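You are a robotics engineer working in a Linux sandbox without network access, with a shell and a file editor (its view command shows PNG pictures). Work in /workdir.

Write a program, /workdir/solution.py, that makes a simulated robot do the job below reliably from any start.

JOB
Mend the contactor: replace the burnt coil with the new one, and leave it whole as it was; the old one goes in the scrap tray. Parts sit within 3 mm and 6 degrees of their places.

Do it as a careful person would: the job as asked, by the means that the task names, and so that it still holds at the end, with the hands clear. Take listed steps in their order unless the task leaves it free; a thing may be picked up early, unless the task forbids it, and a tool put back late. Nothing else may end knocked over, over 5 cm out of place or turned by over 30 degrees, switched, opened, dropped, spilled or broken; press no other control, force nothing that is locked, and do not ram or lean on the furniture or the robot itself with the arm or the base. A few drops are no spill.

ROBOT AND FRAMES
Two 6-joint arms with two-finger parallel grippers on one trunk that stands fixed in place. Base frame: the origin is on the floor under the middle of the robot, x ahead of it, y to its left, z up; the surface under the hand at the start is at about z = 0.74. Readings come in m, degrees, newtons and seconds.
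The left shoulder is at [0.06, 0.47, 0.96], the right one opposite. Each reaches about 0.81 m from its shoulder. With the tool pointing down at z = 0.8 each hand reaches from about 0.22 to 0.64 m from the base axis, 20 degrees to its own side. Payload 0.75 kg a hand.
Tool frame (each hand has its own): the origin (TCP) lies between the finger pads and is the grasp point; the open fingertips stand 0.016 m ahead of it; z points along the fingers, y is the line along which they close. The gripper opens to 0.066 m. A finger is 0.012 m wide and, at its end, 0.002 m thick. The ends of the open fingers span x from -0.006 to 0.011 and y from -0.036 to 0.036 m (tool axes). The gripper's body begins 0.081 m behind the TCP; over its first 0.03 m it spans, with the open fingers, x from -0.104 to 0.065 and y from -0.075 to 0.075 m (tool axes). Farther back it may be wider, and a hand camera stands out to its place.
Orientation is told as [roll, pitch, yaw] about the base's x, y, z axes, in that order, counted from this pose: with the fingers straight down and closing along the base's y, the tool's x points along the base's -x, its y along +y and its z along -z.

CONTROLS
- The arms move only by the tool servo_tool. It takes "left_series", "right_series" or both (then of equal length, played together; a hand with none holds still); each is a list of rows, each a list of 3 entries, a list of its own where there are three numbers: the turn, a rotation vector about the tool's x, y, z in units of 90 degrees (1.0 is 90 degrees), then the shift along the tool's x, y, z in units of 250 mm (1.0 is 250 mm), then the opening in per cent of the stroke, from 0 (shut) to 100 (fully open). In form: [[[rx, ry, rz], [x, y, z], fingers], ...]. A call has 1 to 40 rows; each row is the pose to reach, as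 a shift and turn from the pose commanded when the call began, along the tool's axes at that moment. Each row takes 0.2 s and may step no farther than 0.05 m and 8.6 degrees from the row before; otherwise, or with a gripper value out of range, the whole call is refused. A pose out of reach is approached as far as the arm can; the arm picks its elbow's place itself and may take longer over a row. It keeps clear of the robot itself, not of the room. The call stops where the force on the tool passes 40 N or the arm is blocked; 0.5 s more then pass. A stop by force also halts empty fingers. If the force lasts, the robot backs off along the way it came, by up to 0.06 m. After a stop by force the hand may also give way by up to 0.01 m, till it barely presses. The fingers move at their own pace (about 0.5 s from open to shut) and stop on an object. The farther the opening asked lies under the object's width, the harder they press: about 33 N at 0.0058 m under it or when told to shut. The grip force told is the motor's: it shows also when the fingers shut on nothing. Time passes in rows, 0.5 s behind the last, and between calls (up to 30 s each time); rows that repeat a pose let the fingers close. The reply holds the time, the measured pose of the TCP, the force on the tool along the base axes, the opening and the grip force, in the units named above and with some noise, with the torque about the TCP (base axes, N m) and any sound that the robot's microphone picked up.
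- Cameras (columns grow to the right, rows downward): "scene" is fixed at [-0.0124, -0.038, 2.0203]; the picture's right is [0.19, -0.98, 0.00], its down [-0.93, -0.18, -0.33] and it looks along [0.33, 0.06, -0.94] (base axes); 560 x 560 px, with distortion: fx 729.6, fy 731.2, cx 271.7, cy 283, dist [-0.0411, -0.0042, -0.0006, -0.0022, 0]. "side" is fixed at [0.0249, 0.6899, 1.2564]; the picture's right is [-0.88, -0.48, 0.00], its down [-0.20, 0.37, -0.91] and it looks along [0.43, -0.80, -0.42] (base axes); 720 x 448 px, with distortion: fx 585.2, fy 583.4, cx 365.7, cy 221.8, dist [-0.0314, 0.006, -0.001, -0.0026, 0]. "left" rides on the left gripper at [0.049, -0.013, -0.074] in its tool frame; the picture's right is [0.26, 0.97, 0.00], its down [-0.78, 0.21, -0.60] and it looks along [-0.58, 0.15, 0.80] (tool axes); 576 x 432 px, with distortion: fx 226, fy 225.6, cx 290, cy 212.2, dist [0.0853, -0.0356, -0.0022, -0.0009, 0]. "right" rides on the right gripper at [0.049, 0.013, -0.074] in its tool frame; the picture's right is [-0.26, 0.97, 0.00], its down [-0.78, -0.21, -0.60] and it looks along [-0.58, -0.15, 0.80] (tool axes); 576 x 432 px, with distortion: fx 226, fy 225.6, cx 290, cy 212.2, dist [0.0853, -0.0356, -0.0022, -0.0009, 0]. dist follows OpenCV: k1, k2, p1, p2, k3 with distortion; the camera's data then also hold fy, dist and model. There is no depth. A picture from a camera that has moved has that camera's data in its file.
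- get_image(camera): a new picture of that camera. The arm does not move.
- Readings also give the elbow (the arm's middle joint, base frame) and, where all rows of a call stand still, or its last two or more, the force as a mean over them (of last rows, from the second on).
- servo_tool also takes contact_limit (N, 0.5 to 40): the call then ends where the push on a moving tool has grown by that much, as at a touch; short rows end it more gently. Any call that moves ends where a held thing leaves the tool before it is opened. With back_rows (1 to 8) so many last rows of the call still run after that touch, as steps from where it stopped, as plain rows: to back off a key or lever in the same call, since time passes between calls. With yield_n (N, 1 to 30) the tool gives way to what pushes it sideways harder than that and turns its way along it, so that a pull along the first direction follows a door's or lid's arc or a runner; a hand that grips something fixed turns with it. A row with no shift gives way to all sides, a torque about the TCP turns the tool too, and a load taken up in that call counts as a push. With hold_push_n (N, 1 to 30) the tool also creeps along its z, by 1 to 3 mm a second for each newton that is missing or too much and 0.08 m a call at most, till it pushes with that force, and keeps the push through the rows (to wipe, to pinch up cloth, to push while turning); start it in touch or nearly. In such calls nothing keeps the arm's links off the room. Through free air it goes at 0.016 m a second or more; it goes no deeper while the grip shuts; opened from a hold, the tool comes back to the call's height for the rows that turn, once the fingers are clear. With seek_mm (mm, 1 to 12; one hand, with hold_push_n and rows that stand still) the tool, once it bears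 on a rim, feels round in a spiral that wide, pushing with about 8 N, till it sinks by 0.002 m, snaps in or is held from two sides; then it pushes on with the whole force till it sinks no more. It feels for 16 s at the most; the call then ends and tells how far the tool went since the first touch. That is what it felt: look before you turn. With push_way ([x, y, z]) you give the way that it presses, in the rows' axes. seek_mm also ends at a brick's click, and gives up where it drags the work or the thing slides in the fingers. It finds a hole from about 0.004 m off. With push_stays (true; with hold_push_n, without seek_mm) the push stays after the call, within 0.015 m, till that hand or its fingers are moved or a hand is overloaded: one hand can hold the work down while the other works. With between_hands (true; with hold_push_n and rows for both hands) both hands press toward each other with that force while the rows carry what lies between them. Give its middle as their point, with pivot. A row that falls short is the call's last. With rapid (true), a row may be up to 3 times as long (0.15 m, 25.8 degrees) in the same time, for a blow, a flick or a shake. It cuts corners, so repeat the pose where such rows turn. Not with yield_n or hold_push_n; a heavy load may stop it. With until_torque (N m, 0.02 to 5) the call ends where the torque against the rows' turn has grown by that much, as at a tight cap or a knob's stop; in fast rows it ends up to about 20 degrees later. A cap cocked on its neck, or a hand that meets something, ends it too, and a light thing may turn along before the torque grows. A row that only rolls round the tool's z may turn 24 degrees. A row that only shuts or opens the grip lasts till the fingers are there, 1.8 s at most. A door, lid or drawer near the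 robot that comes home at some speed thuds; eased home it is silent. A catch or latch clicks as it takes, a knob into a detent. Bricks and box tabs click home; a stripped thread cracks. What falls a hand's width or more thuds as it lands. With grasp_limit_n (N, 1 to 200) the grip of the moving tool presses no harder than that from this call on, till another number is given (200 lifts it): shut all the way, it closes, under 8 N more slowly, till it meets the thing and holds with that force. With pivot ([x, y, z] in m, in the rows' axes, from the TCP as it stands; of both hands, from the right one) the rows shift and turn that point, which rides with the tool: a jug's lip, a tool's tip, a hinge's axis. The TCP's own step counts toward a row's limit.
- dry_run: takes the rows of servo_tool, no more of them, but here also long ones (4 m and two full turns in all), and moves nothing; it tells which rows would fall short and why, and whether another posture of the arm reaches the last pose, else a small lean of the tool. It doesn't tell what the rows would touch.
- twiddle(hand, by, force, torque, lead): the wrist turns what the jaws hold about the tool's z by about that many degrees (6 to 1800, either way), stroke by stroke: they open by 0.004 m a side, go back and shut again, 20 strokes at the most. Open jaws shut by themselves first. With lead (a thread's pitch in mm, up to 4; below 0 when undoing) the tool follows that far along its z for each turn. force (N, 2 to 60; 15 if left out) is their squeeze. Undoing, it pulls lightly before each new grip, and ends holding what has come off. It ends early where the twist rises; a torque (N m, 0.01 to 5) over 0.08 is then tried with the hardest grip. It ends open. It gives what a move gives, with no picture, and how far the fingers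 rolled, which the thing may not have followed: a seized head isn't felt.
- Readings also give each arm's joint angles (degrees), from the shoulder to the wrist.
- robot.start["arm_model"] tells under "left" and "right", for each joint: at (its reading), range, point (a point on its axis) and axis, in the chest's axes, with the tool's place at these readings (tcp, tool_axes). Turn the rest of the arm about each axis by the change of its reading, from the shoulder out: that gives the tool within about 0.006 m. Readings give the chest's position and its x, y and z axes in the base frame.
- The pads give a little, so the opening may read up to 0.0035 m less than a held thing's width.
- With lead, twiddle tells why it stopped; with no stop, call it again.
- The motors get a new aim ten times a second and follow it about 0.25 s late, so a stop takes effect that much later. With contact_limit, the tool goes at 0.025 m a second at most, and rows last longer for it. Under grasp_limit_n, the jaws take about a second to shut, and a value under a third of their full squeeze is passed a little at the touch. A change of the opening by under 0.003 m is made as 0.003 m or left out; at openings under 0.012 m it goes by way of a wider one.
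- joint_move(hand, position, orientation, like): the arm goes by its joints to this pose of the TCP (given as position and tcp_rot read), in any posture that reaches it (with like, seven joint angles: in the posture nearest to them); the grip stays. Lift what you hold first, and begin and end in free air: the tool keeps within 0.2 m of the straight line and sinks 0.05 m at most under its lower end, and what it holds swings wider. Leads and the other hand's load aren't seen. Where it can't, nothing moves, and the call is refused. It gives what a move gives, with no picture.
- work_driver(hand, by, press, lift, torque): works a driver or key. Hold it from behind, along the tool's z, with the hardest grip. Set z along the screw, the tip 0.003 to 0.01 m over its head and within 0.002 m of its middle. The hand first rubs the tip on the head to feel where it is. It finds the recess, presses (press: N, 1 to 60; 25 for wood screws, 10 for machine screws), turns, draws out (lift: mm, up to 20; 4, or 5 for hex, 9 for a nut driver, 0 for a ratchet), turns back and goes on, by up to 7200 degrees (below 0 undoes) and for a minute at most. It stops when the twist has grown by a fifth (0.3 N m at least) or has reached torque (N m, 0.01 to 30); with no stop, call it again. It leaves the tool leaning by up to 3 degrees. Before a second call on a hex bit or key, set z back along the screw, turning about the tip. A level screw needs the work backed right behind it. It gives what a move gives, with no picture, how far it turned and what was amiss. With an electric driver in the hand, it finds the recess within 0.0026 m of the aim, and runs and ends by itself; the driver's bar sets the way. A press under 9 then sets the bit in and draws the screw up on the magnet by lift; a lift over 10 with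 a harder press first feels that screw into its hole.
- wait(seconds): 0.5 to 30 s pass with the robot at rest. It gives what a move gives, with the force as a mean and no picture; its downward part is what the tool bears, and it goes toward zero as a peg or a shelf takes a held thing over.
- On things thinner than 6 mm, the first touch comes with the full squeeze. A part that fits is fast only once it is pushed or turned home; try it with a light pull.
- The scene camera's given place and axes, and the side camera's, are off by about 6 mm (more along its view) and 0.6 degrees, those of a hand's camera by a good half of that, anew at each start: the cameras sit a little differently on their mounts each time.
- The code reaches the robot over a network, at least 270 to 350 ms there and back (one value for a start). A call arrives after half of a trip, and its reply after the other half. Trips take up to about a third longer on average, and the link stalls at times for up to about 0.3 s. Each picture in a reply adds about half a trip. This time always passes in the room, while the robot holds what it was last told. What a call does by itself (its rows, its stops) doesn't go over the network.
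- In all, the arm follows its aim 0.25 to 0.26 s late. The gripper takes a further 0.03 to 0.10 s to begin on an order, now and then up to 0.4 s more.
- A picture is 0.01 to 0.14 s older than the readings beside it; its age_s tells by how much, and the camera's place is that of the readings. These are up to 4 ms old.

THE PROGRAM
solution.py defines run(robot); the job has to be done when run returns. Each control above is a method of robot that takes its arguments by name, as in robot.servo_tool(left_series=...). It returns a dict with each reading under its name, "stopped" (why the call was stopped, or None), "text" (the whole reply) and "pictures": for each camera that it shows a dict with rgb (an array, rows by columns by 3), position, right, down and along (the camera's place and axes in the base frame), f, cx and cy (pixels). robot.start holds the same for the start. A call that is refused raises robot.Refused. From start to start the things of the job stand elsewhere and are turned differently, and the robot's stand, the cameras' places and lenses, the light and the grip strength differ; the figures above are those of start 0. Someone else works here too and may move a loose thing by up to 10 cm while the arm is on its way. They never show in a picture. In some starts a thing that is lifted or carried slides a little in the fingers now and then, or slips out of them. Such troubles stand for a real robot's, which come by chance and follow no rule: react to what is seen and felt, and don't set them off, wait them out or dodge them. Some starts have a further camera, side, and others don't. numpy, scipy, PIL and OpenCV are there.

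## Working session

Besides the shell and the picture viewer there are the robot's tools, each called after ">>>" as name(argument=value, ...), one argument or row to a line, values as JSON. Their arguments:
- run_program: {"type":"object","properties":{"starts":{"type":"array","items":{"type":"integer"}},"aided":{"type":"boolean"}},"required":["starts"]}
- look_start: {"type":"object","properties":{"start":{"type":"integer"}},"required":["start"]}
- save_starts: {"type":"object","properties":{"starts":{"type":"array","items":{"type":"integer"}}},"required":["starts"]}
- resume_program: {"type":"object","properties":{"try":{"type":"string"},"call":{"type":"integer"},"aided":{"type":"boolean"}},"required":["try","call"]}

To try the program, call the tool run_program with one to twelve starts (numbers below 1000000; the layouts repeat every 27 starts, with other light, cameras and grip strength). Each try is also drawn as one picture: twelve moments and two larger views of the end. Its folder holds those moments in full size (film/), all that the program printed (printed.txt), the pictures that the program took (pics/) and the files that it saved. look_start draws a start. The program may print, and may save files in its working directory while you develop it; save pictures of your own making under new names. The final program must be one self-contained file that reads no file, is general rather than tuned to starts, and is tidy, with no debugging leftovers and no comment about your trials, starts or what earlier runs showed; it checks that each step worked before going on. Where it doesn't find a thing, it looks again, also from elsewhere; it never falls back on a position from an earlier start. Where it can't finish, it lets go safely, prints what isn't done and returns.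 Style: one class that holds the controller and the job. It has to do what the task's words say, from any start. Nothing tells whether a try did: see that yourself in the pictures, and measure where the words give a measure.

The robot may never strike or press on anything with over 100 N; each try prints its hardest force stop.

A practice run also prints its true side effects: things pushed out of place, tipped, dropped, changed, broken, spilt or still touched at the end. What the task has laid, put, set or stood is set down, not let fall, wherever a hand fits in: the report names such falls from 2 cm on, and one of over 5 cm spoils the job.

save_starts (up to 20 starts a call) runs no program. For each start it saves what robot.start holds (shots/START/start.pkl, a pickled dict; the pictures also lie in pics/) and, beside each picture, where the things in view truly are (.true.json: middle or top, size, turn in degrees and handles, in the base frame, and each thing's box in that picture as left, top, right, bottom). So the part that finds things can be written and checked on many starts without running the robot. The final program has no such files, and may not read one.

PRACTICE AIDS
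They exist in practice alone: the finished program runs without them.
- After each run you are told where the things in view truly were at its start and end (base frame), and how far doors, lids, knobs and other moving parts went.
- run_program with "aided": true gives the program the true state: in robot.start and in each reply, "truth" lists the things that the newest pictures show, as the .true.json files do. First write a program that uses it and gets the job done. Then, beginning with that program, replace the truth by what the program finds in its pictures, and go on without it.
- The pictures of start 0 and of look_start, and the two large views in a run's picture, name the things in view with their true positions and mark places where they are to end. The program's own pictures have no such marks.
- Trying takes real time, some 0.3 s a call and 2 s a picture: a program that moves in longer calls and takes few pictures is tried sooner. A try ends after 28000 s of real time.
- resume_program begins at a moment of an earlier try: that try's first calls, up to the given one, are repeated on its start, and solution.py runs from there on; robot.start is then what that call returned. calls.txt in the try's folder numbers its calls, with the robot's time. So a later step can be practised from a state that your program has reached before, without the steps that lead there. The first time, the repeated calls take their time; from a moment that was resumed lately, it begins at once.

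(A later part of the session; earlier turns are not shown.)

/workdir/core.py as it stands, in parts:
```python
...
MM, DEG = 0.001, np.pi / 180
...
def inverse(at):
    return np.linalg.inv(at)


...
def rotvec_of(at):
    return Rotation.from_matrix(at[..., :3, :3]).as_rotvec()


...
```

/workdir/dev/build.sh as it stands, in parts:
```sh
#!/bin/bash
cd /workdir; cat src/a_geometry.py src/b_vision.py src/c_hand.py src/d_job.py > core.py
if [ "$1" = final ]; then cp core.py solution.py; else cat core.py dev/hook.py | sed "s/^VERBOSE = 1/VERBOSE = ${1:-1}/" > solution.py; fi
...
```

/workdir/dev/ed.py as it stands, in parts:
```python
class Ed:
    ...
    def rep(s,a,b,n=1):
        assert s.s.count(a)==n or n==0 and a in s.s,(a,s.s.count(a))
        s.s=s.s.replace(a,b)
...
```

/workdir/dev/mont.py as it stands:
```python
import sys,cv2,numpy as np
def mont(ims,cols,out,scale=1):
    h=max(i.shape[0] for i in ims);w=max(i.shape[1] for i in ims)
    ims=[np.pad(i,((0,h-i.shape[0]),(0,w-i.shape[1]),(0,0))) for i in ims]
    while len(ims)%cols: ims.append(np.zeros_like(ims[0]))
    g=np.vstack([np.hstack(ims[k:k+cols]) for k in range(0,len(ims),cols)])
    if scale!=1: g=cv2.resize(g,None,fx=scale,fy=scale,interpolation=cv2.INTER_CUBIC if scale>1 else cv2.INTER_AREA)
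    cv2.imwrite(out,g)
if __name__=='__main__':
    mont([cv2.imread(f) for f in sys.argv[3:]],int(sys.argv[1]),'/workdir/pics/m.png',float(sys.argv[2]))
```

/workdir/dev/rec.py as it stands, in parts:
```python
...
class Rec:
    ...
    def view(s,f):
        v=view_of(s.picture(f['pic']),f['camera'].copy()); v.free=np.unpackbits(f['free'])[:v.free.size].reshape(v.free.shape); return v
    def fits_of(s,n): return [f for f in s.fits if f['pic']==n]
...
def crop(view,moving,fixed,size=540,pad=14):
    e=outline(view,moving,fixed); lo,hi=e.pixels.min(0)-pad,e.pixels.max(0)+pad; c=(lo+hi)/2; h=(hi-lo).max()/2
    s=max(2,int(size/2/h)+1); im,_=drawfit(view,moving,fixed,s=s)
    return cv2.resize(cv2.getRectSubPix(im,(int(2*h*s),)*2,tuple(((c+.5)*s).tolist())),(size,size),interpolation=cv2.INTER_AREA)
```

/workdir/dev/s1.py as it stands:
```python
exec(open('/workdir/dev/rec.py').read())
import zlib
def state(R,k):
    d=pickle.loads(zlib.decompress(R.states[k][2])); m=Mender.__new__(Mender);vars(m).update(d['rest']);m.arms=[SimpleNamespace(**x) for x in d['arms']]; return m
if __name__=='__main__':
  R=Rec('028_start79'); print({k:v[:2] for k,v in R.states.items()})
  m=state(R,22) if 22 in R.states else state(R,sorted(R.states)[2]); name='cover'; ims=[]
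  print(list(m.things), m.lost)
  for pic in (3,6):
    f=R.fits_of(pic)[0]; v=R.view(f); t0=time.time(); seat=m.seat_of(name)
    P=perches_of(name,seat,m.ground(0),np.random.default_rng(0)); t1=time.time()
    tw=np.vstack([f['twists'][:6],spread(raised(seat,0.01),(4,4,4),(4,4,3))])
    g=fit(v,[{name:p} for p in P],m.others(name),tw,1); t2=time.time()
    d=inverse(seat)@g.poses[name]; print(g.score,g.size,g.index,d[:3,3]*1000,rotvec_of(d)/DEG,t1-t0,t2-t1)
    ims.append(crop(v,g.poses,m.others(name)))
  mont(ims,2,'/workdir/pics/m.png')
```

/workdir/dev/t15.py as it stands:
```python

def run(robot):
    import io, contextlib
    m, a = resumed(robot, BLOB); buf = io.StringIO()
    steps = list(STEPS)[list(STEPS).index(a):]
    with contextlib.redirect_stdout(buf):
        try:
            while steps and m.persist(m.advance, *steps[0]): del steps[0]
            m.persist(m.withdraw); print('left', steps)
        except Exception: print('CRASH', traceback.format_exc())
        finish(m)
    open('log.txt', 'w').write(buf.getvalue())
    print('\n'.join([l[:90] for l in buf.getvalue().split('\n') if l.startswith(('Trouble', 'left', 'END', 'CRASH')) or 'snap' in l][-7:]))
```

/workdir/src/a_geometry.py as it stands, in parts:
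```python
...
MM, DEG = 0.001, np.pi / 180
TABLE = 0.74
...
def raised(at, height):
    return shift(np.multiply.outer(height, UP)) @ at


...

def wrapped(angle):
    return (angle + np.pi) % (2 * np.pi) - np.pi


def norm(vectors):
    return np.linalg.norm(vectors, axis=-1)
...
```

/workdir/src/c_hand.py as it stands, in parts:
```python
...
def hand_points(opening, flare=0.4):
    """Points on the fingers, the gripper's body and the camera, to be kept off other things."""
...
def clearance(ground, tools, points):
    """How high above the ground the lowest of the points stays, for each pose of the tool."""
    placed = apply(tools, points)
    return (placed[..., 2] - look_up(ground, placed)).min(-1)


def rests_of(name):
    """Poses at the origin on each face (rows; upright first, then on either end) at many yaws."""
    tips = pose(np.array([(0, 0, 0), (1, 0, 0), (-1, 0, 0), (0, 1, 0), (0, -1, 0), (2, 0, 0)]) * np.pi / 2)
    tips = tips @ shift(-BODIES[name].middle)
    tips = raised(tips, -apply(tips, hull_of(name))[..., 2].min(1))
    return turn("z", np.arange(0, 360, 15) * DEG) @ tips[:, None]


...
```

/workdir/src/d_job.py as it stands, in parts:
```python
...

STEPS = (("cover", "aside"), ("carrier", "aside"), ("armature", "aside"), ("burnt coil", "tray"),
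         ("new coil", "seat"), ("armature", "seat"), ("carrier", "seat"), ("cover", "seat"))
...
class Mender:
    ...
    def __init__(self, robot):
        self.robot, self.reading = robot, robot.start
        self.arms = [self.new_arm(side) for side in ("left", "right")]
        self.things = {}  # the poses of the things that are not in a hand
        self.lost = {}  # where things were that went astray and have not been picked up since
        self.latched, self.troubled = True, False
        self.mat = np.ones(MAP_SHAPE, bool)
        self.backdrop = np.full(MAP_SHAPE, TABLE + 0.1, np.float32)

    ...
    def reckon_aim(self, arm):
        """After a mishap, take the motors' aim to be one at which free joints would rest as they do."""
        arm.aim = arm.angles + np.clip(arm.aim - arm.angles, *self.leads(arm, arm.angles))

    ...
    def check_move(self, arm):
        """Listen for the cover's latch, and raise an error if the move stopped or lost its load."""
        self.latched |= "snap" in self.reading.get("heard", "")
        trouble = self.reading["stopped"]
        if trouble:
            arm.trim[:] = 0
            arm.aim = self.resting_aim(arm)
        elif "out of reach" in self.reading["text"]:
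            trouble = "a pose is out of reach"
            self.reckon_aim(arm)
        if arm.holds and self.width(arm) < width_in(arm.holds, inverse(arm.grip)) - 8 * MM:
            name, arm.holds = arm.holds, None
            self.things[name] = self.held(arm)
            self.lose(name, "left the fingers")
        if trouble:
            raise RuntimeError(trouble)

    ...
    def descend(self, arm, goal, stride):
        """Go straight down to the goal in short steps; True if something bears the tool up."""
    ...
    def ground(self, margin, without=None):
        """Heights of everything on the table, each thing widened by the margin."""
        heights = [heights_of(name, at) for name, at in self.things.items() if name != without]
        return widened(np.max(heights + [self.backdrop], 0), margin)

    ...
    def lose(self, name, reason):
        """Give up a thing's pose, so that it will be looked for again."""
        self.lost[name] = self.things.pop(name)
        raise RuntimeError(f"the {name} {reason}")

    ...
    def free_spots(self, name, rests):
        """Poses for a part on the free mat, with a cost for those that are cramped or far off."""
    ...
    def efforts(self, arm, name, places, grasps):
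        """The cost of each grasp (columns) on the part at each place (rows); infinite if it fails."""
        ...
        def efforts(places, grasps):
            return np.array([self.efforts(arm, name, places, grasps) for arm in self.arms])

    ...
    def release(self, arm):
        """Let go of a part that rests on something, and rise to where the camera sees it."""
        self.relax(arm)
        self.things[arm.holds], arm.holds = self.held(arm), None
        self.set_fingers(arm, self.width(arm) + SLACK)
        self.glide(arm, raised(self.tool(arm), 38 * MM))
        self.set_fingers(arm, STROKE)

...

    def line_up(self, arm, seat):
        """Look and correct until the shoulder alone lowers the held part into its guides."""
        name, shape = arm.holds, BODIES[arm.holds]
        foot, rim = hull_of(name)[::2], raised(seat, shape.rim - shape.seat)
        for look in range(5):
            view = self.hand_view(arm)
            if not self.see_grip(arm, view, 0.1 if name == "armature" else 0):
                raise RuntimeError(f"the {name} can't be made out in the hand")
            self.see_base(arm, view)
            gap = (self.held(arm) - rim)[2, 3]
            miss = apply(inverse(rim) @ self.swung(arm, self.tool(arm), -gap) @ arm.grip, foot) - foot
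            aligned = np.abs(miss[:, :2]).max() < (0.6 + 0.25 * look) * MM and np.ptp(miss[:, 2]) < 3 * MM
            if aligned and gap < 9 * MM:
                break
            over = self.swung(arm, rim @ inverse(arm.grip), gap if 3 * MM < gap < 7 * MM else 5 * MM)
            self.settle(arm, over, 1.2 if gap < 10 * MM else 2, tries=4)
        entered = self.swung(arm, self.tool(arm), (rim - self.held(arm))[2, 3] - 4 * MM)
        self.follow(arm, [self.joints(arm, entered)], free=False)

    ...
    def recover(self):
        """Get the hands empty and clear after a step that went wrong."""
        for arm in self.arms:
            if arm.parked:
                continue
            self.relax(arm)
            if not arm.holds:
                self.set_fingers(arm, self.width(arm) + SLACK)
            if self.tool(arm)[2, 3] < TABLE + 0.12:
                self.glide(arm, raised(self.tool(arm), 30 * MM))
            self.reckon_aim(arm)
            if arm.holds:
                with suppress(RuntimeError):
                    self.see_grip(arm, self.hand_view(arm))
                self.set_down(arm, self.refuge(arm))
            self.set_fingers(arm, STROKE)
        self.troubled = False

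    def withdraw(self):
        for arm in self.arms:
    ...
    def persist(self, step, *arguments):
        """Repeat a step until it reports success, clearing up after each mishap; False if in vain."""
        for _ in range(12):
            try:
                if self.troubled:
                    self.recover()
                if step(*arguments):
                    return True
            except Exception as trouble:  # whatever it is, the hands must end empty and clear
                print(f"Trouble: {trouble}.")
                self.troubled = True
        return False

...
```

```bash
cd /workdir && cat dev/rec.py; cat dev/sh.py; cat dev/full.py; cat src/b_vision.py
```

```text
import sys,pickle,glob,time,json
exec(open('/workdir/core.py').read())
sys.path.insert(0,'/workdir/dev')
from mont import mont
np.set_printoptions(suppress=True,precision=2,linewidth=170)
class Rec:
    def __init__(s,run):
        s.dir=glob.glob(f'/workdir/runs/{run}')[0]; d=pickle.load(open(s.dir+'/record.pkl','rb')); s.__dict__.update(d)
        s.calls=[i for i,c in enumerate(s.log) if c[0]=='get_image']
    def picture(s,n):
        i=s.calls[n]; cam,p=list(s.log[i][2]['pictures'].items())[0]
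        if p.get('rgb') is not None: return dict(p,rgb=cv2.imdecode(p['rgb'],1))
        fs=sorted(f for f in glob.glob(s.dir+'/pics/*.png') if not f.split('/')[-1].startswith('000_'))
        fs.sort(key=lambda f:int(f.split('/')[-1].split('_')[0]))
        return dict(p,rgb=cv2.imread(fs[n])[...,::-1].copy())
    def view(s,f):
        v=view_of(s.picture(f['pic']),f['camera'].copy()); v.free=np.unpackbits(f['free'])[:v.free.size].reshape(v.free.shape); return v
    def fits_of(s,n): return [f for f in s.fits if f['pic']==n]
def drawfit(view,moving,fixed,im=None,s=2,col=(0,255,255)):
    if im is None:
        im=cv2.resize((np.clip((view.tone**2-8)/255,0,1)**.7*255).astype(np.uint8)[...,::-1],None,fx=s,fy=s,interpolation=cv2.INTER_CUBIC)
    e=outline(view,moving,fixed)
    off=np.arange(-1,1.1,.25)
    r=response(view.sharp,e,e.pixels[:,None]+off[:,None]*e.normals[:,None]).max(1) if len(e.pixels) else []
    for u,c,k in zip(e.pixels,e.crease,r): cv2.circle(im,tuple(np.round(((u+.5)*s-.5)*16).astype(int).tolist()),14,(255,0,255) if k<.2 else (255,255,0) if c else col,-1,cv2.LINE_AA,4)
    return im,e
def crop(view,moving,fixed,size=540,pad=14):
    e=outline(view,moving,fixed); lo,hi=e.pixels.min(0)-pad,e.pixels.max(0)+pad; c=(lo+hi)/2; h=(hi-lo).max()/2
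    s=max(2,int(size/2/h)+1); im,_=drawfit(view,moving,fixed,s=s)
    return cv2.resize(cv2.getRectSubPix(im,(int(2*h*s),)*2,tuple(((c+.5)*s).tolist())),(size,size),interpolation=cv2.INTER_AREA)
# usage: sh.py run pic:idx ...
exec(open('/workdir/dev/rec.py').read())
R=Rec(sys.argv[1]);ims=[]
for a in sys.argv[2:]:
    n,k=(list(map(int,a.split(':')))+[0])[:2]; f=R.fits_of(n)[k]; v=R.view(f)
    g=fit(v,f['guesses'],f['fixed'],f['twists'],f['tries'])
    im=crop(v,g.poses,f['fixed']); cv2.putText(im,f'{a} {g.score:.2f}',(5,20),0,.6,(255,255,255),2); ims.append(im)
mont(ims,3 if len(ims)!=4 else 2,'/workdir/pics/m.png')
# usage: full.py run:pic ...
exec(open('/workdir/dev/rec.py').read())
ims=[];C={}
for a in sys.argv[1:]:
    r,n=a.split(':');R=C.setdefault(r,Rec(r));im=R.picture(int(n))['rgb'][...,::-1].copy();im=cv2.resize(im,(576,432));cv2.putText(im,a,(5,20),0,.6,(0,0,255),2);ims.append(im)
mont(ims,3,'/workdir/pics/m.png')
# ---------------------------------------------------------------- seeing

def disc(radius):
    return cv2.getStructuringElement(cv2.MORPH_ELLIPSE, (2 * radius + 1,) * 2)


def view_of(picture, camera=None):
    """A picture made ready for fitting; camera is its pose, if known better than it is given."""
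    if camera is None:
        axes = np.column_stack([picture[key] for key in ("right", "down", "along")])
        camera = pose(Rotation.from_matrix(axes).as_rotvec(), picture["position"])
    rgb = np.asarray(picture["rgb"], np.float32)[..., :3]
    soft = cv2.GaussianBlur(rgb, (0, 0), 1.0) + 4
    greenness = np.log(soft[..., 1] ** 2 / (soft[..., 0] * soft[..., 2]))
    green = (greenness > 0.3) & (soft[..., 1] > np.maximum(soft[..., 0], 70))
    if green.mean() > 0.02:
        rgb = rgb * (np.array(COLOURS["mat"]) / np.median(rgb[green], 0)).astype(np.float32)
    tone = np.sqrt(rgb + 8)
    view = SimpleNamespace(camera=camera, tone=tone, free=np.ones(rgb.shape[:2], np.uint8),
                           focal=np.array([picture["f"], picture.get("fy", picture["f"])]),
                           centre=np.array([picture["cx"], picture["cy"]]),
                           dist=np.array(picture.get("dist", np.zeros(5)), float))
    for key, blur in (("sharp", 0.7), ("blunt", 1.3)):
        smooth = cv2.GaussianBlur(tone, (0, 0), blur)
        slopes = [cv2.Sobel(smooth, -1, i, 1 - i, scale=1 / 8) for i in (1, 0)]
        steep = norm(np.dstack(slopes)) + 1e-6
        broad = cv2.morphologyEx(steep, cv2.MORPH_OPEN, disc(round(3 * blur + 0.5)))  # soft shadows
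        setattr(view, key, [slope * (1 - broad / steep)[..., None] for slope in slopes])
    return view


def project(view, points):
    """The pixels at which the view shows these points."""
    local = (points - view.camera[:3, 3]) @ view.camera[:3, :3]
    x, y = np.moveaxis(local[..., :2] / np.maximum(local[..., 2:], MM), -1, 0)
    k1, k2, p1, p2, k3 = view.dist
    r = np.minimum(x * x + y * y, 3.0)
    scale = 1 + r * (k1 + r * (k2 + r * k3))
    bent = np.stack([x * scale + 2 * p1 * x * y + p2 * (r + 2 * x * x),
                     y * scale + 2 * p2 * x * y + p1 * (r + 2 * y * y)], -1)
    return np.clip(bent * view.focal + view.centre, -5000, 5000)


def ground_point(view, pixel, height):
    """The point at this height that the view shows at the pixel."""
    lens = np.array([[view.focal[0], 0, view.centre[0]], [0, view.focal[1], view.centre[1]], UP])
    flat = cv2.undistortPoints(np.array([[pixel]], float), lens, view.dist).ravel()
    ray = view.camera[:3, :3] @ np.append(flat, 1)
    return view.camera[:3, 3] + ray * (height - view.camera[2, 3]) / ray[2]


def sample(image, pixels):
    """The picture's values at a 2-D array of pixel positions; zero outside it."""
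    return cv2.remap(image, pixels.astype(np.float32), None, cv2.INTER_LINEAR)


def in_sight(view, pixels):
    inside = ((pixels > 3) & (pixels < np.array(view.free.shape[::-1]) - 4)).all(-1)
    column, row = np.moveaxis((pixels * inside[..., None]).round().astype(int), -1, 0)
    return inside & (view.free[row, column] > 0)


def fill_hull(image, pixels, value):
    hull = cv2.convexHull(pixels.round().astype(np.int32))
    cv2.fillConvexPoly(image, hull, value)


def trace(eye, rays, things):
    """How far along each ray (1 is its length) the first thing lies, and that thing's tone."""
    depth, tone = np.full(len(rays), np.inf), np.tile(TONES["mat"], (len(rays), 1))
    for name, at in things.items():
        shape = BODIES[name]
        to_middle = middle_of(name, at) - eye
        near = np.flatnonzero(norm(np.cross(rays, to_middle)) < 1.05 * norm(shape.half) * norm(rays))
        start, ways = (eye - at[:3, 3]) @ at[:3, :3], (rays[near] @ at[:3, :3])[:, None] + 1e-12
        a, b = (shape.low - start) / ways, (shape.high - start) / ways
        enter, leave = np.minimum(a, b).max(2), np.maximum(a, b).min(2)
        enter[(enter > leave) | (enter < 0)] = np.inf
        first = enter.min(1) < depth[near]
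        depth[near[first]] = enter.min(1)[first]
        tone[near[first]] = shape.tones[enter.argmin(1)[first]]
    return depth, tone


def edges_at(view, points, ways, before, after):
    """Edge points in the picture, with the changes of tone that may show across each."""
    pixels = project(view, points)
    along = project(view, points + ways * MM) - pixels
    normals = along[:, ::-1] * [-1, 1] / (norm(along)[:, None] + 1e-9)
    crease = norm(after - before) < 1.5
    step = np.where(crease[:, None], 1, after - before)
    hue = step - step.mean(1, keepdims=True)  # holds under any shade or glare
    shiny = crease | (before == TONES["iron"]).all(1) | (after == TONES["iron"]).all(1)
    steps = np.stack([step, np.where(norm(hue)[:, None] > 0.8, hue, step)]
                     + [np.where(shiny[:, None], grey, step) for grey in (-1, 1)], 2)
    return SimpleNamespace(points=points, pixels=pixels, normals=normals, crease=crease, ways=ways,
                           steps=(steps / np.linalg.norm(steps, axis=1, keepdims=True)).astype(np.float32),
                           weights=np.minimum(norm(along), 2) * np.where(crease, 0.35, 1))


def outline(view, moving, fixed):
    """The edges of the moving things that the view should show."""
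    things, eye = {**fixed, **moving}, view.camera[:3, 3]
    points = np.vstack([apply(at, BODIES[name].points) for name, at in moving.items()])
    ways = np.vstack([BODIES[name].ways @ at[:3, :3].T for name, at in moving.items()])
    seen = np.flatnonzero(in_sight(view, project(view, points)))
    rays = points[seen] - eye
    clear = (1 - trace(eye, rays, things)[0]) * norm(rays) < 0.5 * MM
    seen, rays = seen[clear], rays[clear]
    across = np.cross(rays, ways[seen])
    across *= (norm(rays) / (norm(across) + 1e-9) / view.focal[0])[:, None]
    beside = rays + np.multiply.outer([-1.6, -0.3, 0.3, 1.6], across)
    tones = trace(eye, beside.reshape(-1, 3), things)[1].reshape(4, -1, 3)
    plain = (norm(tones[3] - tones[0]) < 1.5) == (norm(tones[2] - tones[1]) < 1.5)
    return edges_at(view, points[seen[plain]], ways[seen[plain]], tones[0, plain], tones[3, plain])


def response(slopes, edges, pixels, pick=slice(None)):
    """How strongly the picture shows each edge (rows) at each of several pixels (columns)."""
    across = sum(sample(slope, pixels) * edges.normals[pick, None, i, None].astype(np.float32)
                 for i, slope in enumerate(slopes))
    return (across @ edges.steps[pick]).max(2)


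def spread(at, turns, shifts):
    """Twists that tell how unsure a pose is, by the errors about and along its axes."""
    spins = at[:3, :3].T * np.array(turns)[:, None] * DEG
    slides = at[:3, :3].T * np.array(shifts)[:, None] * MM
    return np.block([[spins, np.cross(at[:3, 3], spins)], [np.zeros((3, 3)), slides]])


def twisted(twist, point):
    """The correction of a pose that a small twist stands for, exact at the point."""
    return shift(np.cross(twist[..., :3], point) + twist[..., 3:]) @ about(point, twist[..., :3])


def flow(view, points, twists):
    """Pixel motion of the points (n x 2 x k) for one unit of each twist."""
    speeds = np.cross(twists[:, None, :3], points) + twists[:, None, 3:]
    return np.moveaxis(project(view, points + 0.01 * speeds) - project(view, points), 0, -1) * 100


def scan(view, edges, twists, tries):
    """Rough matches of the edges within their spread, as (evidence, amount of each twist)."""
    total = np.cumsum(edges.weights)
    pick = np.searchsorted(total, np.linspace(0, total[-1], 162)[1:-1])
    points = edges.points[pick]
    motion = flow(view, points, twists)
    drift = motion.mean(0)
    to_shift = np.linalg.pinv(drift)
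    reach = np.clip(2.5 * norm(drift), 3, 50)
    axes = [np.arange(-np.ceil(r / 2), np.ceil(r / 2) + 1) * 2 for r in reach]
    shifts = np.stack(np.meshgrid(*axes), -1).reshape(-1, 2)
    slid = np.swapaxes(motion @ to_shift @ shifts.T, 1, 2)
    draws = np.random.default_rng(0).normal(size=(tries, len(twists)))
    draws[0] = 0
    matches = []
    for amounts in draws - draws @ drift.T @ to_shift.T:
        pixels = project(view, apply(twisted(amounts @ twists, points.mean(0)), points))
        shown = np.clip(response(view.blunt, edges, pixels[:, None] + slid, pick) / 0.5, 0, 1).mean(0)
        moves = amounts + shifts @ to_shift.T
        evidence = shown - 0.25 - 0.005 * (moves ** 2).sum(1)
        matches.append((evidence.max() * total[-1], moves[evidence.argmax()]))
    return matches


def refine(view, edges_for, twists, amounts, point):
    """Pull the edges onto the picture's; edges_for gives them for a correction of the pose."""
    for radius in (5, 3, 2, 1.5):
        edges = edges_for(twisted(amounts @ twists, point))
        if len(edges.points) < 12:
            return None
        offsets = np.arange(-radius - 0.5, radius + 0.6, 0.25)
        shown = response(view.sharp, edges,
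                         edges.pixels[:, None] + offsets[:, None] * edges.normals[:, None])
        shown, offsets, before, after = shown[:, 1:-1], offsets[1:-1], shown[:, :-2], shown[:, 2:]
        peaks = (shown >= before) & (shown > after)
        appeal = peaks * np.sqrt(np.clip(shown, 0, 1)) * np.exp(-(offsets / radius) ** 2)
        best = np.arange(len(shown)), appeal.argmax(1)
        gaps = offsets[best[1]]
        strength = np.clip((shown[best] - 0.08) / 0.3, 0, 1) * (appeal[best] > 0)
        motion = np.einsum("ni,nik->nk", edges.normals, flow(view, edges.points, twists))
        change = np.zeros(len(twists))
        for _ in range(8):
            trust = edges.weights * strength / (1 + ((gaps - motion @ change) * 4 / radius) ** 2)
            change = np.linalg.solve((motion.T * trust) @ motion + 3 * np.eye(len(twists)),
                                     (motion.T * trust) @ gaps - 3 * amounts)
        amounts = amounts + change
    matched = strength * np.clip(2.5 - 2 * np.abs(gaps - motion @ change), 0, 1)
    score = np.average(matched, weights=edges.weights)
    return SimpleNamespace(correction=twisted(amounts @ twists, point), score=score,
                           size=edges.weights.sum(), surprise=norm(amounts),
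                           evidence=(score - 0.4) * edges.weights.sum() - amounts @ amounts)


def best_match(view, models, twists, tries):
    """The best fit among several models, each a function that gives edges for a correction."""
    rough = []
    for index, edges_for in enumerate(models):
        edges = edges_for(np.eye(4))
        if len(edges.points) >= 12:
            rough += [(evidence, index, amounts, edges.points.mean(0))
                      for evidence, amounts in scan(view, edges, twists, tries)]
    fits = []
    for _, index, amounts, point in sorted(rough, key=lambda match: -match[0])[:3 + len(rough) // 12]:
        found = refine(view, models[index], twists, amounts, point)
        if found:
            found.index = index
            fits.append(found)
    return max(fits, key=lambda found: found.evidence, default=None)


def fit(view, guesses, fixed, twists, tries):
    """Fit things to the view. Each guess holds the poses of things that move as one."""
    def moved(guess, correction):
        return {name: correction @ at for name, at in guess.items()}

    models = [lambda correction, guess=guess: outline(view, moved(guess, correction), fixed)
              for guess in guesses]
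    found = best_match(view, models, twists, tries)
    if found:
        found.poses = moved(guesses[found.index], found.correction)
    return found


def best_of(fits, handicaps, least):
    """The fit that scores highest after its handicap; None if its own score is under the least."""
    merits = [found.score - handicap if found else 0 for found, handicap in zip(fits, handicaps)]
    found = fits[np.argmax(merits)]
    return found if found and found.score > least else None


def colour_map(view):
    """The name of the nearest known colour at each pixel, whatever its shading."""
    tone = cv2.GaussianBlur(view.tone, (0, 0), 0.7)
    misses = []
    for known in TONES.values():
        shade = tone @ known / (known @ known)
        misses.append(norm(tone - shade[..., None] * known) + 4 * np.maximum(np.abs(shade - 1) - 0.1, 0))
    return np.array(list(TONES))[np.argmin(misses, 0)]


def silhouette(view, things, margin):
    """The pixels that the things cover, and those within the margin of them."""
    mask = np.zeros(view.free.shape, np.uint8)
    for name, at in things.items():
        for box in corners(BODIES[name].low, BODIES[name].high):
            fill_hull(mask, project(view, apply(at, box)), 1)
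    return cv2.dilate(mask, np.ones((2 * margin + 1,) * 2, np.uint8)) > 0


def wears_its_colours(view, colours, name, things):
    """Whether the view shows enough of a thing's colours where it was fitted."""
    shown = colours[silhouette(view, things, 0) & (view.free > 0)]
    return np.isin(shown, BODIES[name].colours).sum() > 0.25 * len(shown)


def sightings(view, colours, name, others, count):
    """Places on the table where the view shows the thing's colours in the midst of bare table."""
    shape = BODIES[name]
    like = np.isin(colours, shape.colours) & ~silhouette(view, others, 1) & (view.free > 0)
    distance = norm(ground_point(view, view.centre, TABLE) - view.camera[:3, 3])
    size = np.sqrt(shape.half[0] * shape.half[1]) * view.focal[0] / distance
    inner, outer = (cv2.GaussianBlur(like.astype(np.float32), (0, 0), k * size) for k in (0.6, 1.6))
    bare = np.isin(colours, ("mat", "shade")) + 0.3 * (colours == "beige")
    around = cv2.GaussianBlur(bare.astype(np.float32), (0, 0), 1.6 * size)
    appeal = (inner - outer) * around
    places = []
    for _ in range(count):
        _, top, _, pixel = cv2.minMaxLoc(appeal)
        if top < 0.01:
            break
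        places.append(ground_point(view, pixel, TABLE + 1.5 * shape.half[2]) * [1, 1, 0] + TABLE * UP)
        cv2.circle(appeal, pixel, int(1.5 * size), 0, -1)
    return places
```

```bash
cd /workdir && cat > dev/t20.py <<'E'
exec(open('/workdir/dev/rec.py').read())
R=Rec('033_start101'); ims=[]
for n in (35,36,38,39,42,45):
    fs=R.fits_of(n); f=fs[0]; v=R.view(f)
    best=max([x for x in fs if x['found'] and 'armature' in x['found']['poses']],key=lambda x:x['found']['score'])
    im=crop(v,best['found']['poses'],best['fixed'],pad=30); cv2.putText(im,f'{n} {best["found"]["score"]:.2f}',(5,20),0,.6,(255,255,255),2); ims.append(im)
mont(ims,3,'/workdir/pics/m.png')
E
python3 dev/t20.py
```

```text
(no output)
```

View /workdir/pics/m.png

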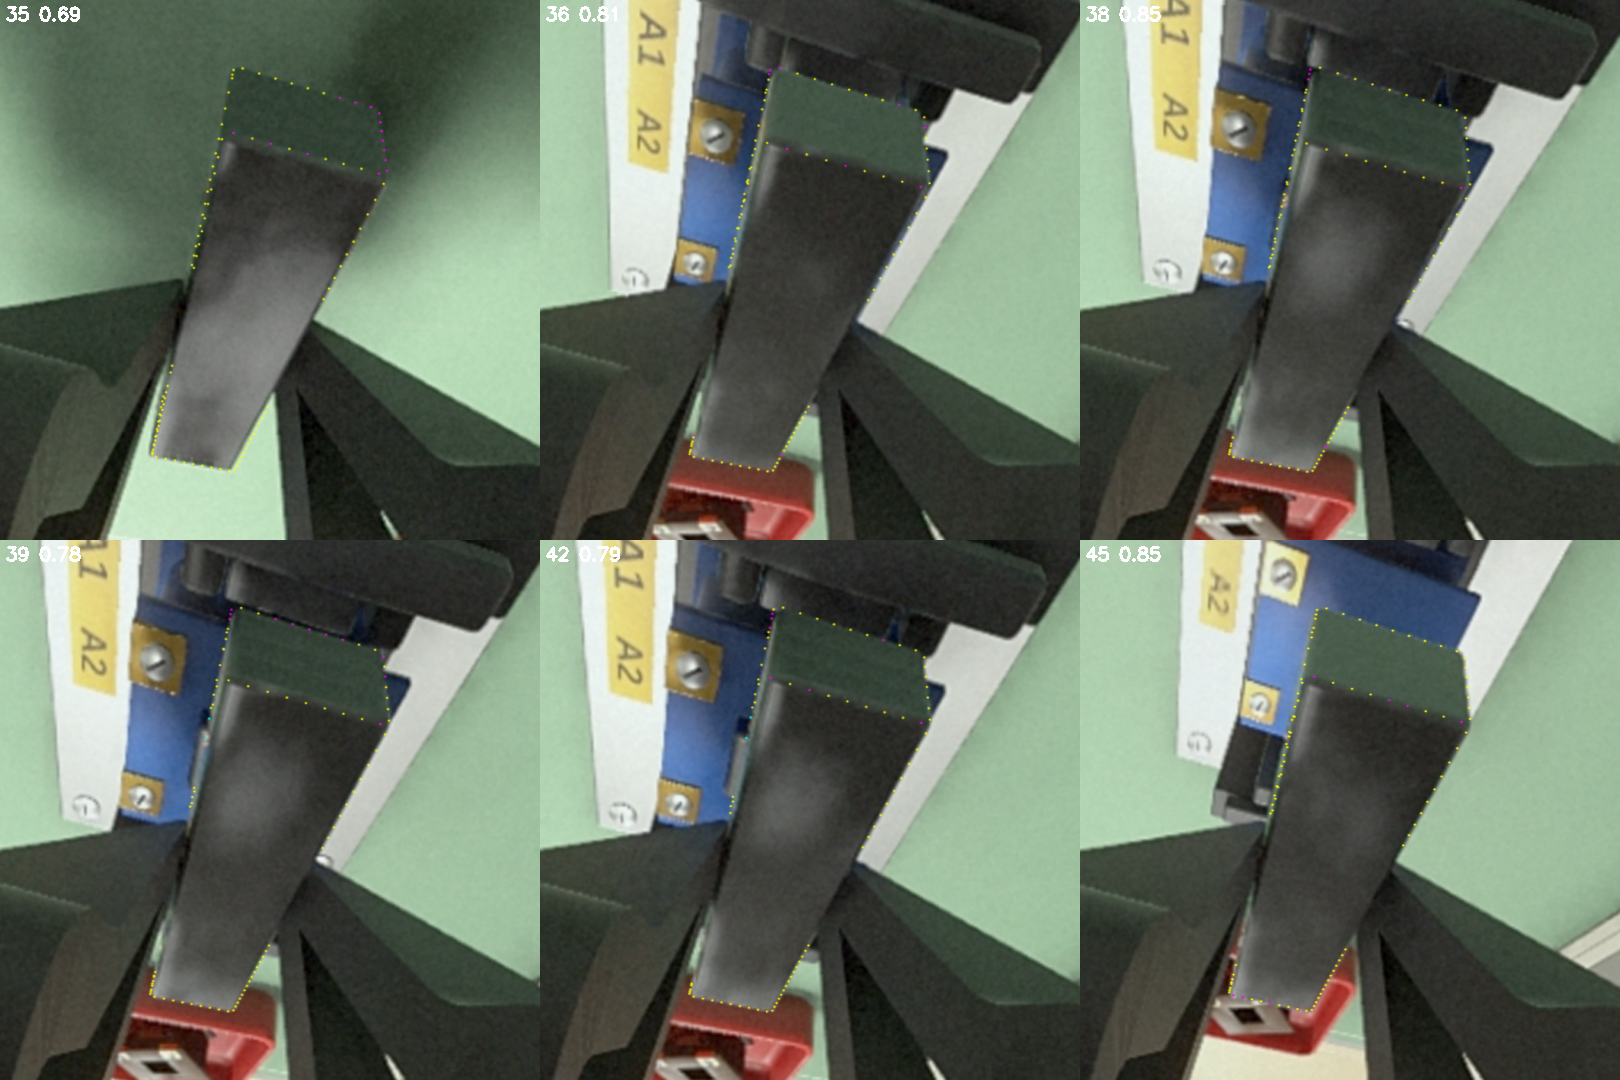

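```bash
cd /workdir && cat > dev/t21.py <<'E'
__name__='x'
exec(open('/workdir/dev/s1.py').read())
R=Rec('033_start101'); m=state(R,252); arm=m.arms[0]
print(arm.holds, arm.grip[:3,3]*1000, rotvec_of(arm.grip)/DEG, m.lost, list(m.things))
for rests in rests_of(arm.holds):
    spots,costs=m.free_spots(arm.holds,rests)
    e=m.efforts(arm,arm.holds,spots,inverse(arm.grip)[None])[:,0]
    tools=spots@inverse(arm.grip)
    print(len(spots),np.isfinite(e).sum(), 'lean',np.degrees(np.arccos(-tools[0,2,2])), 'clear', clearance(m.ground(0,'armature'),tools,hand_points(0.031,0)).max()*1000)
E
python3 dev/t21.py
```

```text
armature [ 4.76  0.4  19.95] [-116.69 -116.67   22.23] {} ['base', 'tray', 'cover', 'carrier', 'burnt coil', 'new coil']
2672 0 lean 20.412088527253147 clear -0.028342127301184128
5252 0 lean 69.62670464095903 clear -29.102051769109405
5252 0 lean 110.37329535904094 clear -64.36173178371885
2948 0 lean 91.20504471955596 clear -67.72328019495977
2940 0 lean 88.79495528044401 clear -63.48084162357126
2671 0 lean 159.58791147274687 clear -146.17157838511852
```

```bash
cd /workdir && cat > dev/ins.py <<'E'
import re,glob,sys,numpy as np
np.set_printoptions(suppress=True,precision=1,linewidth=170)
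def vec(s): return [np.array(x.split(),float) for x in re.findall(r'\[([-\d\. e+]+)\]',s)]
rows=[]
for pat in sys.argv[2:]:
  for f in sorted(glob.glob(f'runs/{pat}/log.txt')):
    cur=None
    for l in open(f):
        if 'PLAN' in l:
            cur=None
            if sys.argv[1]+'->seat' in l and 'via=seat' in l:
                cur=dict(run=f.split('/')[1],side=l.split('->seat ')[1].split()[0],span=float(l.split('span ')[2].split()[0]),lean=int(l.split('lean ')[2].split()[0]),roll=int(l.split('roll ')[2].split()[0]),moved=np.zeros(3),rings=0,tries=0,sunk=None,ent=None,stop=0); rows.append(cur)
        elif cur is not None:
            if 'grip moved' in l: cur['moved']+=vec(l)[0]
            if ' sink n=' in l: cur['rings']+=1
            if 'entered' in l: cur['tries']+=1; cur['ent']=vec(l)[0]
            if 'sunk True' in l: cur['sunk']=vec(l)[0]
            if 'STOP stopped' in l: cur['stop']+=1
import collections
print(len(rows),collections.Counter(r['rings'] for r in rows),collections.Counter(r['tries'] for r in rows))
S=np.array([r['sunk'] for r in rows if r['sunk'] is not None]); print('sunk mean',S.mean(0),'sd',S.std(0))
for r in sorted(rows,key=lambda r:r['span']):
    if r['rings']>1 or np.abs(r['moved']).max()>1.4 or r['stop']: print(r['run'],r['side'],r['span'],r['lean'],r['roll'],'moved',r['moved'],'rings',r['rings'],'tries',r['tries'],'ent',r['ent'],'sunk',r['sunk'],r['stop'] or '')
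sp=np.array([r['span'] for r in rows]); rg=np.array([r['rings'] for r in rows])
for a,b in ((0,.48),(.48,.51),(.51,.525),(.525,.6)): k=(sp>=a)&(sp<b); print(a,b,k.sum(),rg[k].mean().round(2) if k.any() else '')
E
python3 dev/ins.py armature '02[0238]_*' '030_*' '033_*'
```

```text
79 Counter({0: 49, 1: 20, 2: 4, 3: 4, 4: 1, 6: 1}) Counter({1: 71, 2: 4, 0: 4})
sunk mean [ 0.5 -0.4  0.4] sd [0.4 0.7 1.3]
030_start88 left 0.477 0 44 moved [-0.3 -0.1 -2.5] rings 0 tries 1 ent [-0.7 -0.2  6.6] sunk [ 0.9 -0.6 -0.1] 
030_start93 left 0.478 0 54 moved [-2.1  0.7 -1.5] rings 0 tries 1 ent [ 0.5 -0.2  7.5] sunk [ 0.8 -0.7 -0.1] 
020_start39 left 0.481 0 54 moved [-2.6  0.2 -3.1] rings 1 tries 1 ent [-1.  -0.5 10. ] sunk [0.5 0.3 1.2] 
028_start77 left 0.487 0 51 moved [ 1.9 -0.6 -1.5] rings 0 tries 1 ent [ 2.5 -1.8 11.3] sunk [ 0.7 -0.5  0.2] 
033_start98 left 0.489 0 54 moved [ 0.7 -0.2 -3.2] rings 0 tries 1 ent [-1.7  1.2  9.2] sunk [ 0.3 -0.2  0.6] 
020_start44 left 0.493 0 54 moved [-0.   0.3 -3.7] rings 1 tries 1 ent [ 2.8 -0.9 10.8] sunk [ 0.2 -0.5 -0.1] 
022_start57 right 0.503 15 -40 moved [-0.6  0.2  6. ] rings 0 tries 1 ent [-1.7 -0.5  7.6] sunk [ 0.7  1.1 -0.2] 
033_start95 left 0.506 0 50 moved [ 1.6 -0.7 -0.4] rings 0 tries 1 ent [-1.1  1.3  6.6] sunk [ 0.3 -0.2  1.1] 
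033_start94 left 0.507 -20 -105 moved [ 0.2  0.4 -1.4] rings 2 tries 1 ent [-0.7 -0.8 10.6] sunk [0.5 0.1 0.8] 
028_start81 left 0.508 10 55 moved [ 2.5  0.4 -1.5] rings 0 tries 1 ent [-0.6 -0.8  6.2] sunk [ 1.  -0.6 -0.8] 
023_start68 left 0.509 0 50 moved [-0.8  0.  -2.4] rings 1 tries 1 ent [ 2.7 -0.8 10.4] sunk [ 1.2 -0.5  1. ] 
022_start50 left 0.51 0 52 moved [ 1.8 -0.3 -1.3] rings 1 tries 1 ent [-1.5  1.2  9.7] sunk [ 0.9 -0.2 -0.1] 
030_start87 left 0.512 0 36 moved [-1.5  0.4 -2.6] rings 1 tries 1 ent [ 0.1 -1.2 10.6] sunk [ 0.4 -0.5 -0.4] 
022_start52 left 0.515 10 62 moved [ 1.8  0.  -3. ] rings 1 tries 1 ent [-1.   1.  10.5] sunk [ 0.8 -0.8  0.5] 
030_start89 left 0.515 10 46 moved [ 0.2  0.2 -4.6] rings 0 tries 1 ent [-2.1  0.4  7.1] sunk [ 0.7 -0.3 -0.2] 
030_start90 left 0.515 10 54 moved [ 0.8  0.  -2.3] rings 3 tries 2 ent [-0.8  1.2  7.3] sunk [ 0.5 -0.3  1.7] 
020_start41 left 0.516 0 49 moved [ 3.2 -0.8 -2.2] rings 0 tries 1 ent [-0.1 -1.   8. ] sunk [ 0.8 -0.9  0.3] 
022_start49 left 0.516 10 44 moved [ 1.3  0.3 -1.5] rings 2 tries 1 ent [ 0.8 -1.4 10.6] sunk [ 0.6 -0.5  0.6] 
033_start97 left 0.516 10 45 moved [-0.3  0.2 -1.6] rings 0 tries 0 ent None sunk None 1
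033_start97 left 0.516 10 45 moved [ 2.   0.1 -0.5] rings 1 tries 1 ent [ 0.  -1.3 10.9] sunk [ 0.7 -0.9  0.5] 
022_start58 left 0.517 10 55 moved [0. 0. 0.] rings 0 tries 0 ent None sunk None 1
022_start57 right 0.518 10 -35 moved [1.6 0.5 5.9] rings 1 tries 1 ent [0.8 0.2 9.5] sunk [0.5 0.6 0.2] 
022_start57 right 0.518 10 -35 moved [-5.4  0.5  6.6] rings 4 tries 2 ent [ 0.2 -0.1  8. ] sunk [0.6 1.1 2.2] 
033_start99 left 0.518 15 64 moved [ 0.1 -0.9 -2. ] rings 0 tries 1 ent [0.  0.3 6.9] sunk [ 0.9 -1.  -0.4] 
028_start78 left 0.519 -25 -109 moved [2.2 1.4 6. ] rings 0 tries 1 ent [-1.7  1.4  7.5] sunk [-0.6 -2.7 -0.6] 
033_start96 left 0.519 20 57 moved [0. 0. 0.] rings 0 tries 0 ent None sunk None 1
020_start30 right 0.52 10 -35 moved [-0.2 -1.5 -1.1] rings 2 tries 1 ent [ 1.   1.9 11.6] sunk [0.4 0.8 1.1] 
023_start62 left 0.521 10 46 moved [ 4.4  0.1 -6.4] rings 1 tries 1 ent [-1.8  1.6  9.8] sunk [ 0.1 -0.7  0.5] 
023_start67 left 0.521 -20 -105 moved [ 0.1  0.1 -2.2] rings 1 tries 1 ent [-1.1  0.3 11. ] sunk [ 1.  -0.5  2.9] 
023_start70 left 0.521 10 45 moved [-0.6  0.1 -1.6] rings 0 tries 1 ent [0.3 0.4 7.8] sunk [ 0.1 -0.9 -1.1] 
023_start72 left 0.521 15 64 moved [ 0.5 -0.1 -1.7] rings 0 tries 1 ent [-1.9  2.   7.7] sunk [0.  0.5 2.2] 
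028_start70 left 0.521 10 45 moved [-0.   0.3 -2.8] rings 0 tries 1 ent [ 1.9 -2.4 10.9] sunk [ 0.7 -1.  -0.2] 
028_start74 left 0.522 -20 -122 moved [-0.5  1.7  7.5] rings 0 tries 1 ent [-1.4  1.1  6.6] sunk [-0.9 -1.2 -7.1] 
028_start76 left 0.522 10 44 moved [-3.2 -0.3 -5.6] rings 0 tries 1 ent [ 0.6  0.4 11.2] sunk None 1
028_start76 left 0.522 10 43 moved [ 5.6 -0.1  8.5] rings 0 tries 0 ent None sunk None 1
030_start83 left 0.522 10 53 moved [ 2.9  0.2 -4. ] rings 0 tries 1 ent [0.3 0.8 8. ] sunk [0.4 0.2 2.3] 
033_start100 left 0.523 0 33 moved [ 1.  -0.  -5.2] rings 0 tries 1 ent [0.2 0.6 7.1] sunk [ 0.7 -0.4  0.7] 
030_start82 left 0.524 0 60 moved [ 3.   0.7 -0.9] rings 1 tries 1 ent [ 0.5 -0.3  9.7] sunk [ 0.7 -0.4 -0.5] 
028_start73 left 0.526 0 33 moved [ 3.9  0.3 -3.4] rings 0 tries 1 ent [-0.1  1.2 10.7] sunk [ 1.2 -0.4  0.8] 
030_start92 left 0.527 -20 -115 moved [0. 0. 0.] rings 3 tries 1 ent [ 1.5 -2.3 11.7] sunk [ 0.3 -0.5  0.4] 
020_start37 left 0.528 10 62 moved [-4.  -4.   5.3] rings 0 tries 1 ent [-1.1  0.8  8.9] sunk [ 1.2 -0.4 -2.7] 
020_start48 left 0.528 20 61 moved [-2.   0.5 -2.2] rings 1 tries 1 ent [-1.9  1.3 10.8] sunk [ 0.9 -1.8  0.6] 
023_start64 left 0.528 10 62 moved [-1.1  0.2 -2.5] rings 0 tries 1 ent [-1.  -0.1  8.6] sunk [ 0.5 -0.5  0.7] 
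028_start69 left 0.529 20 58 moved [ 0.8 -0.5 -2.2] rings 0 tries 1 ent [-0.5  0.7  7.6] sunk [-0.6  0.   1.8] 
020_start45 left 0.531 15 64 moved [ 0.2 -0.6 -2.5] rings 0 tries 1 ent [-0.9  0.2  9.3] sunk [ 0.6 -0.1  1.3] 
020_start42 left 0.532 20 57 moved [ 0.9 -0.2 -2.3] rings 3 tries 1 ent [-0.6  0.9  9.7] sunk None 1
020_start42 left 0.532 20 57 moved [ 0.1  0.5 -1.8] rings 1 tries 1 ent [ 0.6 -0.7 10.5] sunk [ 0.2 -0.6  0.5] 
020_start46 right 0.533 20 -44 moved [-1.5 -0.4  1.5] rings 1 tries 1 ent [-0.6 -0.7  9.6] sunk [0.2 1.6 0.5] 
033_start116 left 0.533 10 46 moved [ 2.3  0.3 -1.9] rings 0 tries 1 ent [-0.2  0.2  8.4] sunk [ 0.9 -1.   2.5] 
028_start80 left 0.534 10 53 moved [ 3.  -0.8 -3. ] rings 0 tries 1 ent [-0.6  0.1  9.5] sunk [-0.  -0.5  0.4] 
020_start47 left 0.536 20 57 moved [ 1.1  1.3 -3.5] rings 2 tries 1 ent [ 1.7  0.  13.3] sunk [0.5 0.9 2.6] 
033_start101 left 0.536 20 57 moved [ 0.4  0.2 -1.3] rings 6 tries 2 ent [-1.6  0.9 11. ] sunk None 1
030_start91 left 0.538 10 62 moved [ 0.1 -0.2 -1.7] rings 0 tries 1 ent [-0.6  0.8  7.7] sunk [ 0.2 -0.3  2. ] 
020_start40 left 0.544 -20 -105 moved [-0.5  1.  -1.9] rings 0 tries 1 ent [ 0.8 -0.2  8.8] sunk [ 0.3 -0.6  0.2] 
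023_start69 left 0.565 -5 -135 moved [-1.1  1.2  4.2] rings 3 tries 2 ent [-2.3  0.7  6.3] sunk [-0.5  0.5  1. ] 
0 0.48 3 0.0
0.48 0.51 15 0.47
0.51 0.525 35 0.63
0.525 0.6 26 0.81
```

```bash
cd /workdir && cp -r src src_v033 && cat > /tmp/e1.py <<'E'
exec(open('/workdir/dev/ed.py').read())
with Ed('src/d_job.py') as e:
    e.rep('''        self.latched, self.troubled = True, False
''','''        self.latched, self.mishaps = True, 0  # mishaps counts those not yet cleared up
''')
    e.rep('''        for rests in rests_of(arm.holds):
            spots, costs = self.free_spots(arm.holds, rests)
            costs = costs + self.efforts(arm, arm.holds, spots, inverse(arm.grip)[None])[:, 0]
            if np.isfinite(costs).any():
                return spots[costs.argmin()]
''','''        for fall in (6 * MM, 15 * MM):  # the fingertips may meet the mat before the part does
            for rests in rests_of(arm.holds):
                spots, costs = self.free_spots(arm.holds, rests)
                costs += self.efforts(arm, arm.holds, raised(spots, fall), inverse(arm.grip)[None])[:, 0]
                if np.isfinite(costs).any():
                    return spots[costs.argmin()]
''')
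    e.rep('''    def line_up(self, arm, seat):
''','''    def abandon(self, arm):
        """Lay the held part on whatever is beneath it."""
        name, tool = arm.holds, self.tool(arm)
        self.descend(arm, raised(tool, TABLE - 20 * MM - tool[2, 3]), 6 * MM)
        self.release(arm)
        self.lose(name, "had to be let go")

    def line_up(self, arm, seat):
''')
    e.rep('''            self.reckon_aim(arm)
            if arm.holds:
                with suppress''','''            self.reckon_aim(arm)
            if arm.holds and self.mishaps > 4:
                self.abandon(arm)
            elif arm.holds:
                with suppress''')
    e.rep('''        self.troubled = False

    def withdraw''','''        self.mishaps = 0

    def withdraw''')
    e.rep('''                if self.troubled:
''','''                if self.mishaps:
''')
    e.rep('''                self.troubled = True
''','''                self.mishaps += 1
''')
with Ed('src/a_geometry.py') as e:
    e.rep('''def wrapped(angle):
    return (angle + np.pi) % (2 * np.pi) - np.pi


''','')
E
grep -n "wrapped" src/*.py dev/hook.py; python3 /tmp/e1.py; cat dev/resume.py dev/build.sh; grep -n troubled -r dev/*.py | head
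```

```text
src/a_geometry.py:64:def wrapped(angle):
# usage: resume.py RUN CALL test.py [verbose]; without CALL lists the snapshots
import sys,pickle,base64,subprocess
d=pickle.load(open(f'/workdir/runs/{sys.argv[1]}/record.pkl','rb'))['states']
if len(sys.argv)<3: print({k:v[:2] for k,v in d.items()});sys.exit()
subprocess.run(['/workdir/dev/build.sh',(sys.argv+['1'])[4]])
open('/workdir/solution.py','a').write(f'\nBLOB={base64.b64encode(d[int(sys.argv[2])][2])!r}\n'+open(sys.argv[3]).read())
#!/bin/bash
cd /workdir; cat src/a_geometry.py src/b_vision.py src/c_hand.py src/d_job.py > core.py
if [ "$1" = final ]; then cp core.py solution.py; else cat core.py dev/hook.py | sed "s/^VERBOSE = 1/VERBOSE = ${1:-1}/" > solution.py; fi
python3 -m py_compile solution.py && wc -l core.py
```

```bash
cd /workdir && sed -e "s/m, a = resumed(robot, BLOB); buf/m, a = resumed(robot, BLOB); m.mishaps = 1; a = ('armature', 'seat'); buf/" dev/t15.py > dev/t22.py && python3 dev/resume.py 033_start101 249 dev/t22.py 2; sed -n 245,252p runs/033_start101/calls.txt | cut -c1-150
```

```text
1449 core.py
245 388.5 s servo_tool
246 389.6 s servo_tool
247 390.6 s servo_tool
248 391.7 s servo_tool
249 394.8 s servo_tool
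250 395.9 s servo_tool
251 397.6 s servo_tool
252 397.9 s get_image
```

>>> resume_program(
  try="033_start101",
  call=249,
)

```text
start 101: the program ran to its end; ended at 574 s after 127 calls; force stops 1, the hardest at 40 N; side effects: none; picture: runs/034_start101/film.png
truly, at the start (base frame, m): new coil middle [0.286, -0.177, 0.755], turned 87.0 degrees; arc cover middle [0.45, 0.045, 0.809], turned -90.0 degrees; burnt coil middle [0.45, 0.045, 0.767], turned -90.0 degrees; scrap tray top [0.455, -0.17, 0.744], turned -90.0 degrees; scrap tray middle [0.455, -0.17, 0.755], turned -90.0 degrees; blue plug middle [0.375, -0.371, 0.746], turned -90.0 degrees; brown plug middle [0.335, -0.371, 0.746], turned -90.0 degrees; black plug middle [0.415, -0.383, 0.746], turned -90.0 degrees; green plug middle [0.295, -0.383, 0.746], turned -90.0 degrees; grey plug middle [0.255, -0.395, 0.746], turned -90.0 degrees; leaflet middle [0.714, 0.009, 0.873], turned -98.0 degrees
truly, at the end (base frame, m): new coil middle [0.45, 0.045, 0.767], turned -90.0 degrees; arc cover middle [0.45, 0.045, 0.809], turned -90.0 degrees; burnt coil middle [0.456, -0.171, 0.759], turned -150.0 degrees; scrap tray top [0.455, -0.17, 0.744], turned -90.0 degrees; green plug middle [0.295, -0.383, 0.746], turned -90.0 degrees; brown plug middle [0.335, -0.371, 0.746], turned -90.0 degrees; grey plug middle [0.255, -0.395, 0.746], turned -90.0 degrees; blue plug middle [0.375, -0.371, 0.746], turned -90.0 degrees; black plug middle [0.415, -0.383, 0.746], turned -90.0 degrees; scrap tray middle [0.455, -0.17, 0.755], turned -90.0 degrees; wiring chart middle [0.749, -0.47, 0.873], turned -90.0 degrees
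  t=564 call 123 HEARD snap STOP None F=[-20.9, 20.4, 21.2] w=0.0
left []
END t 574.0 calls 127 pics 23 cpu 20
```

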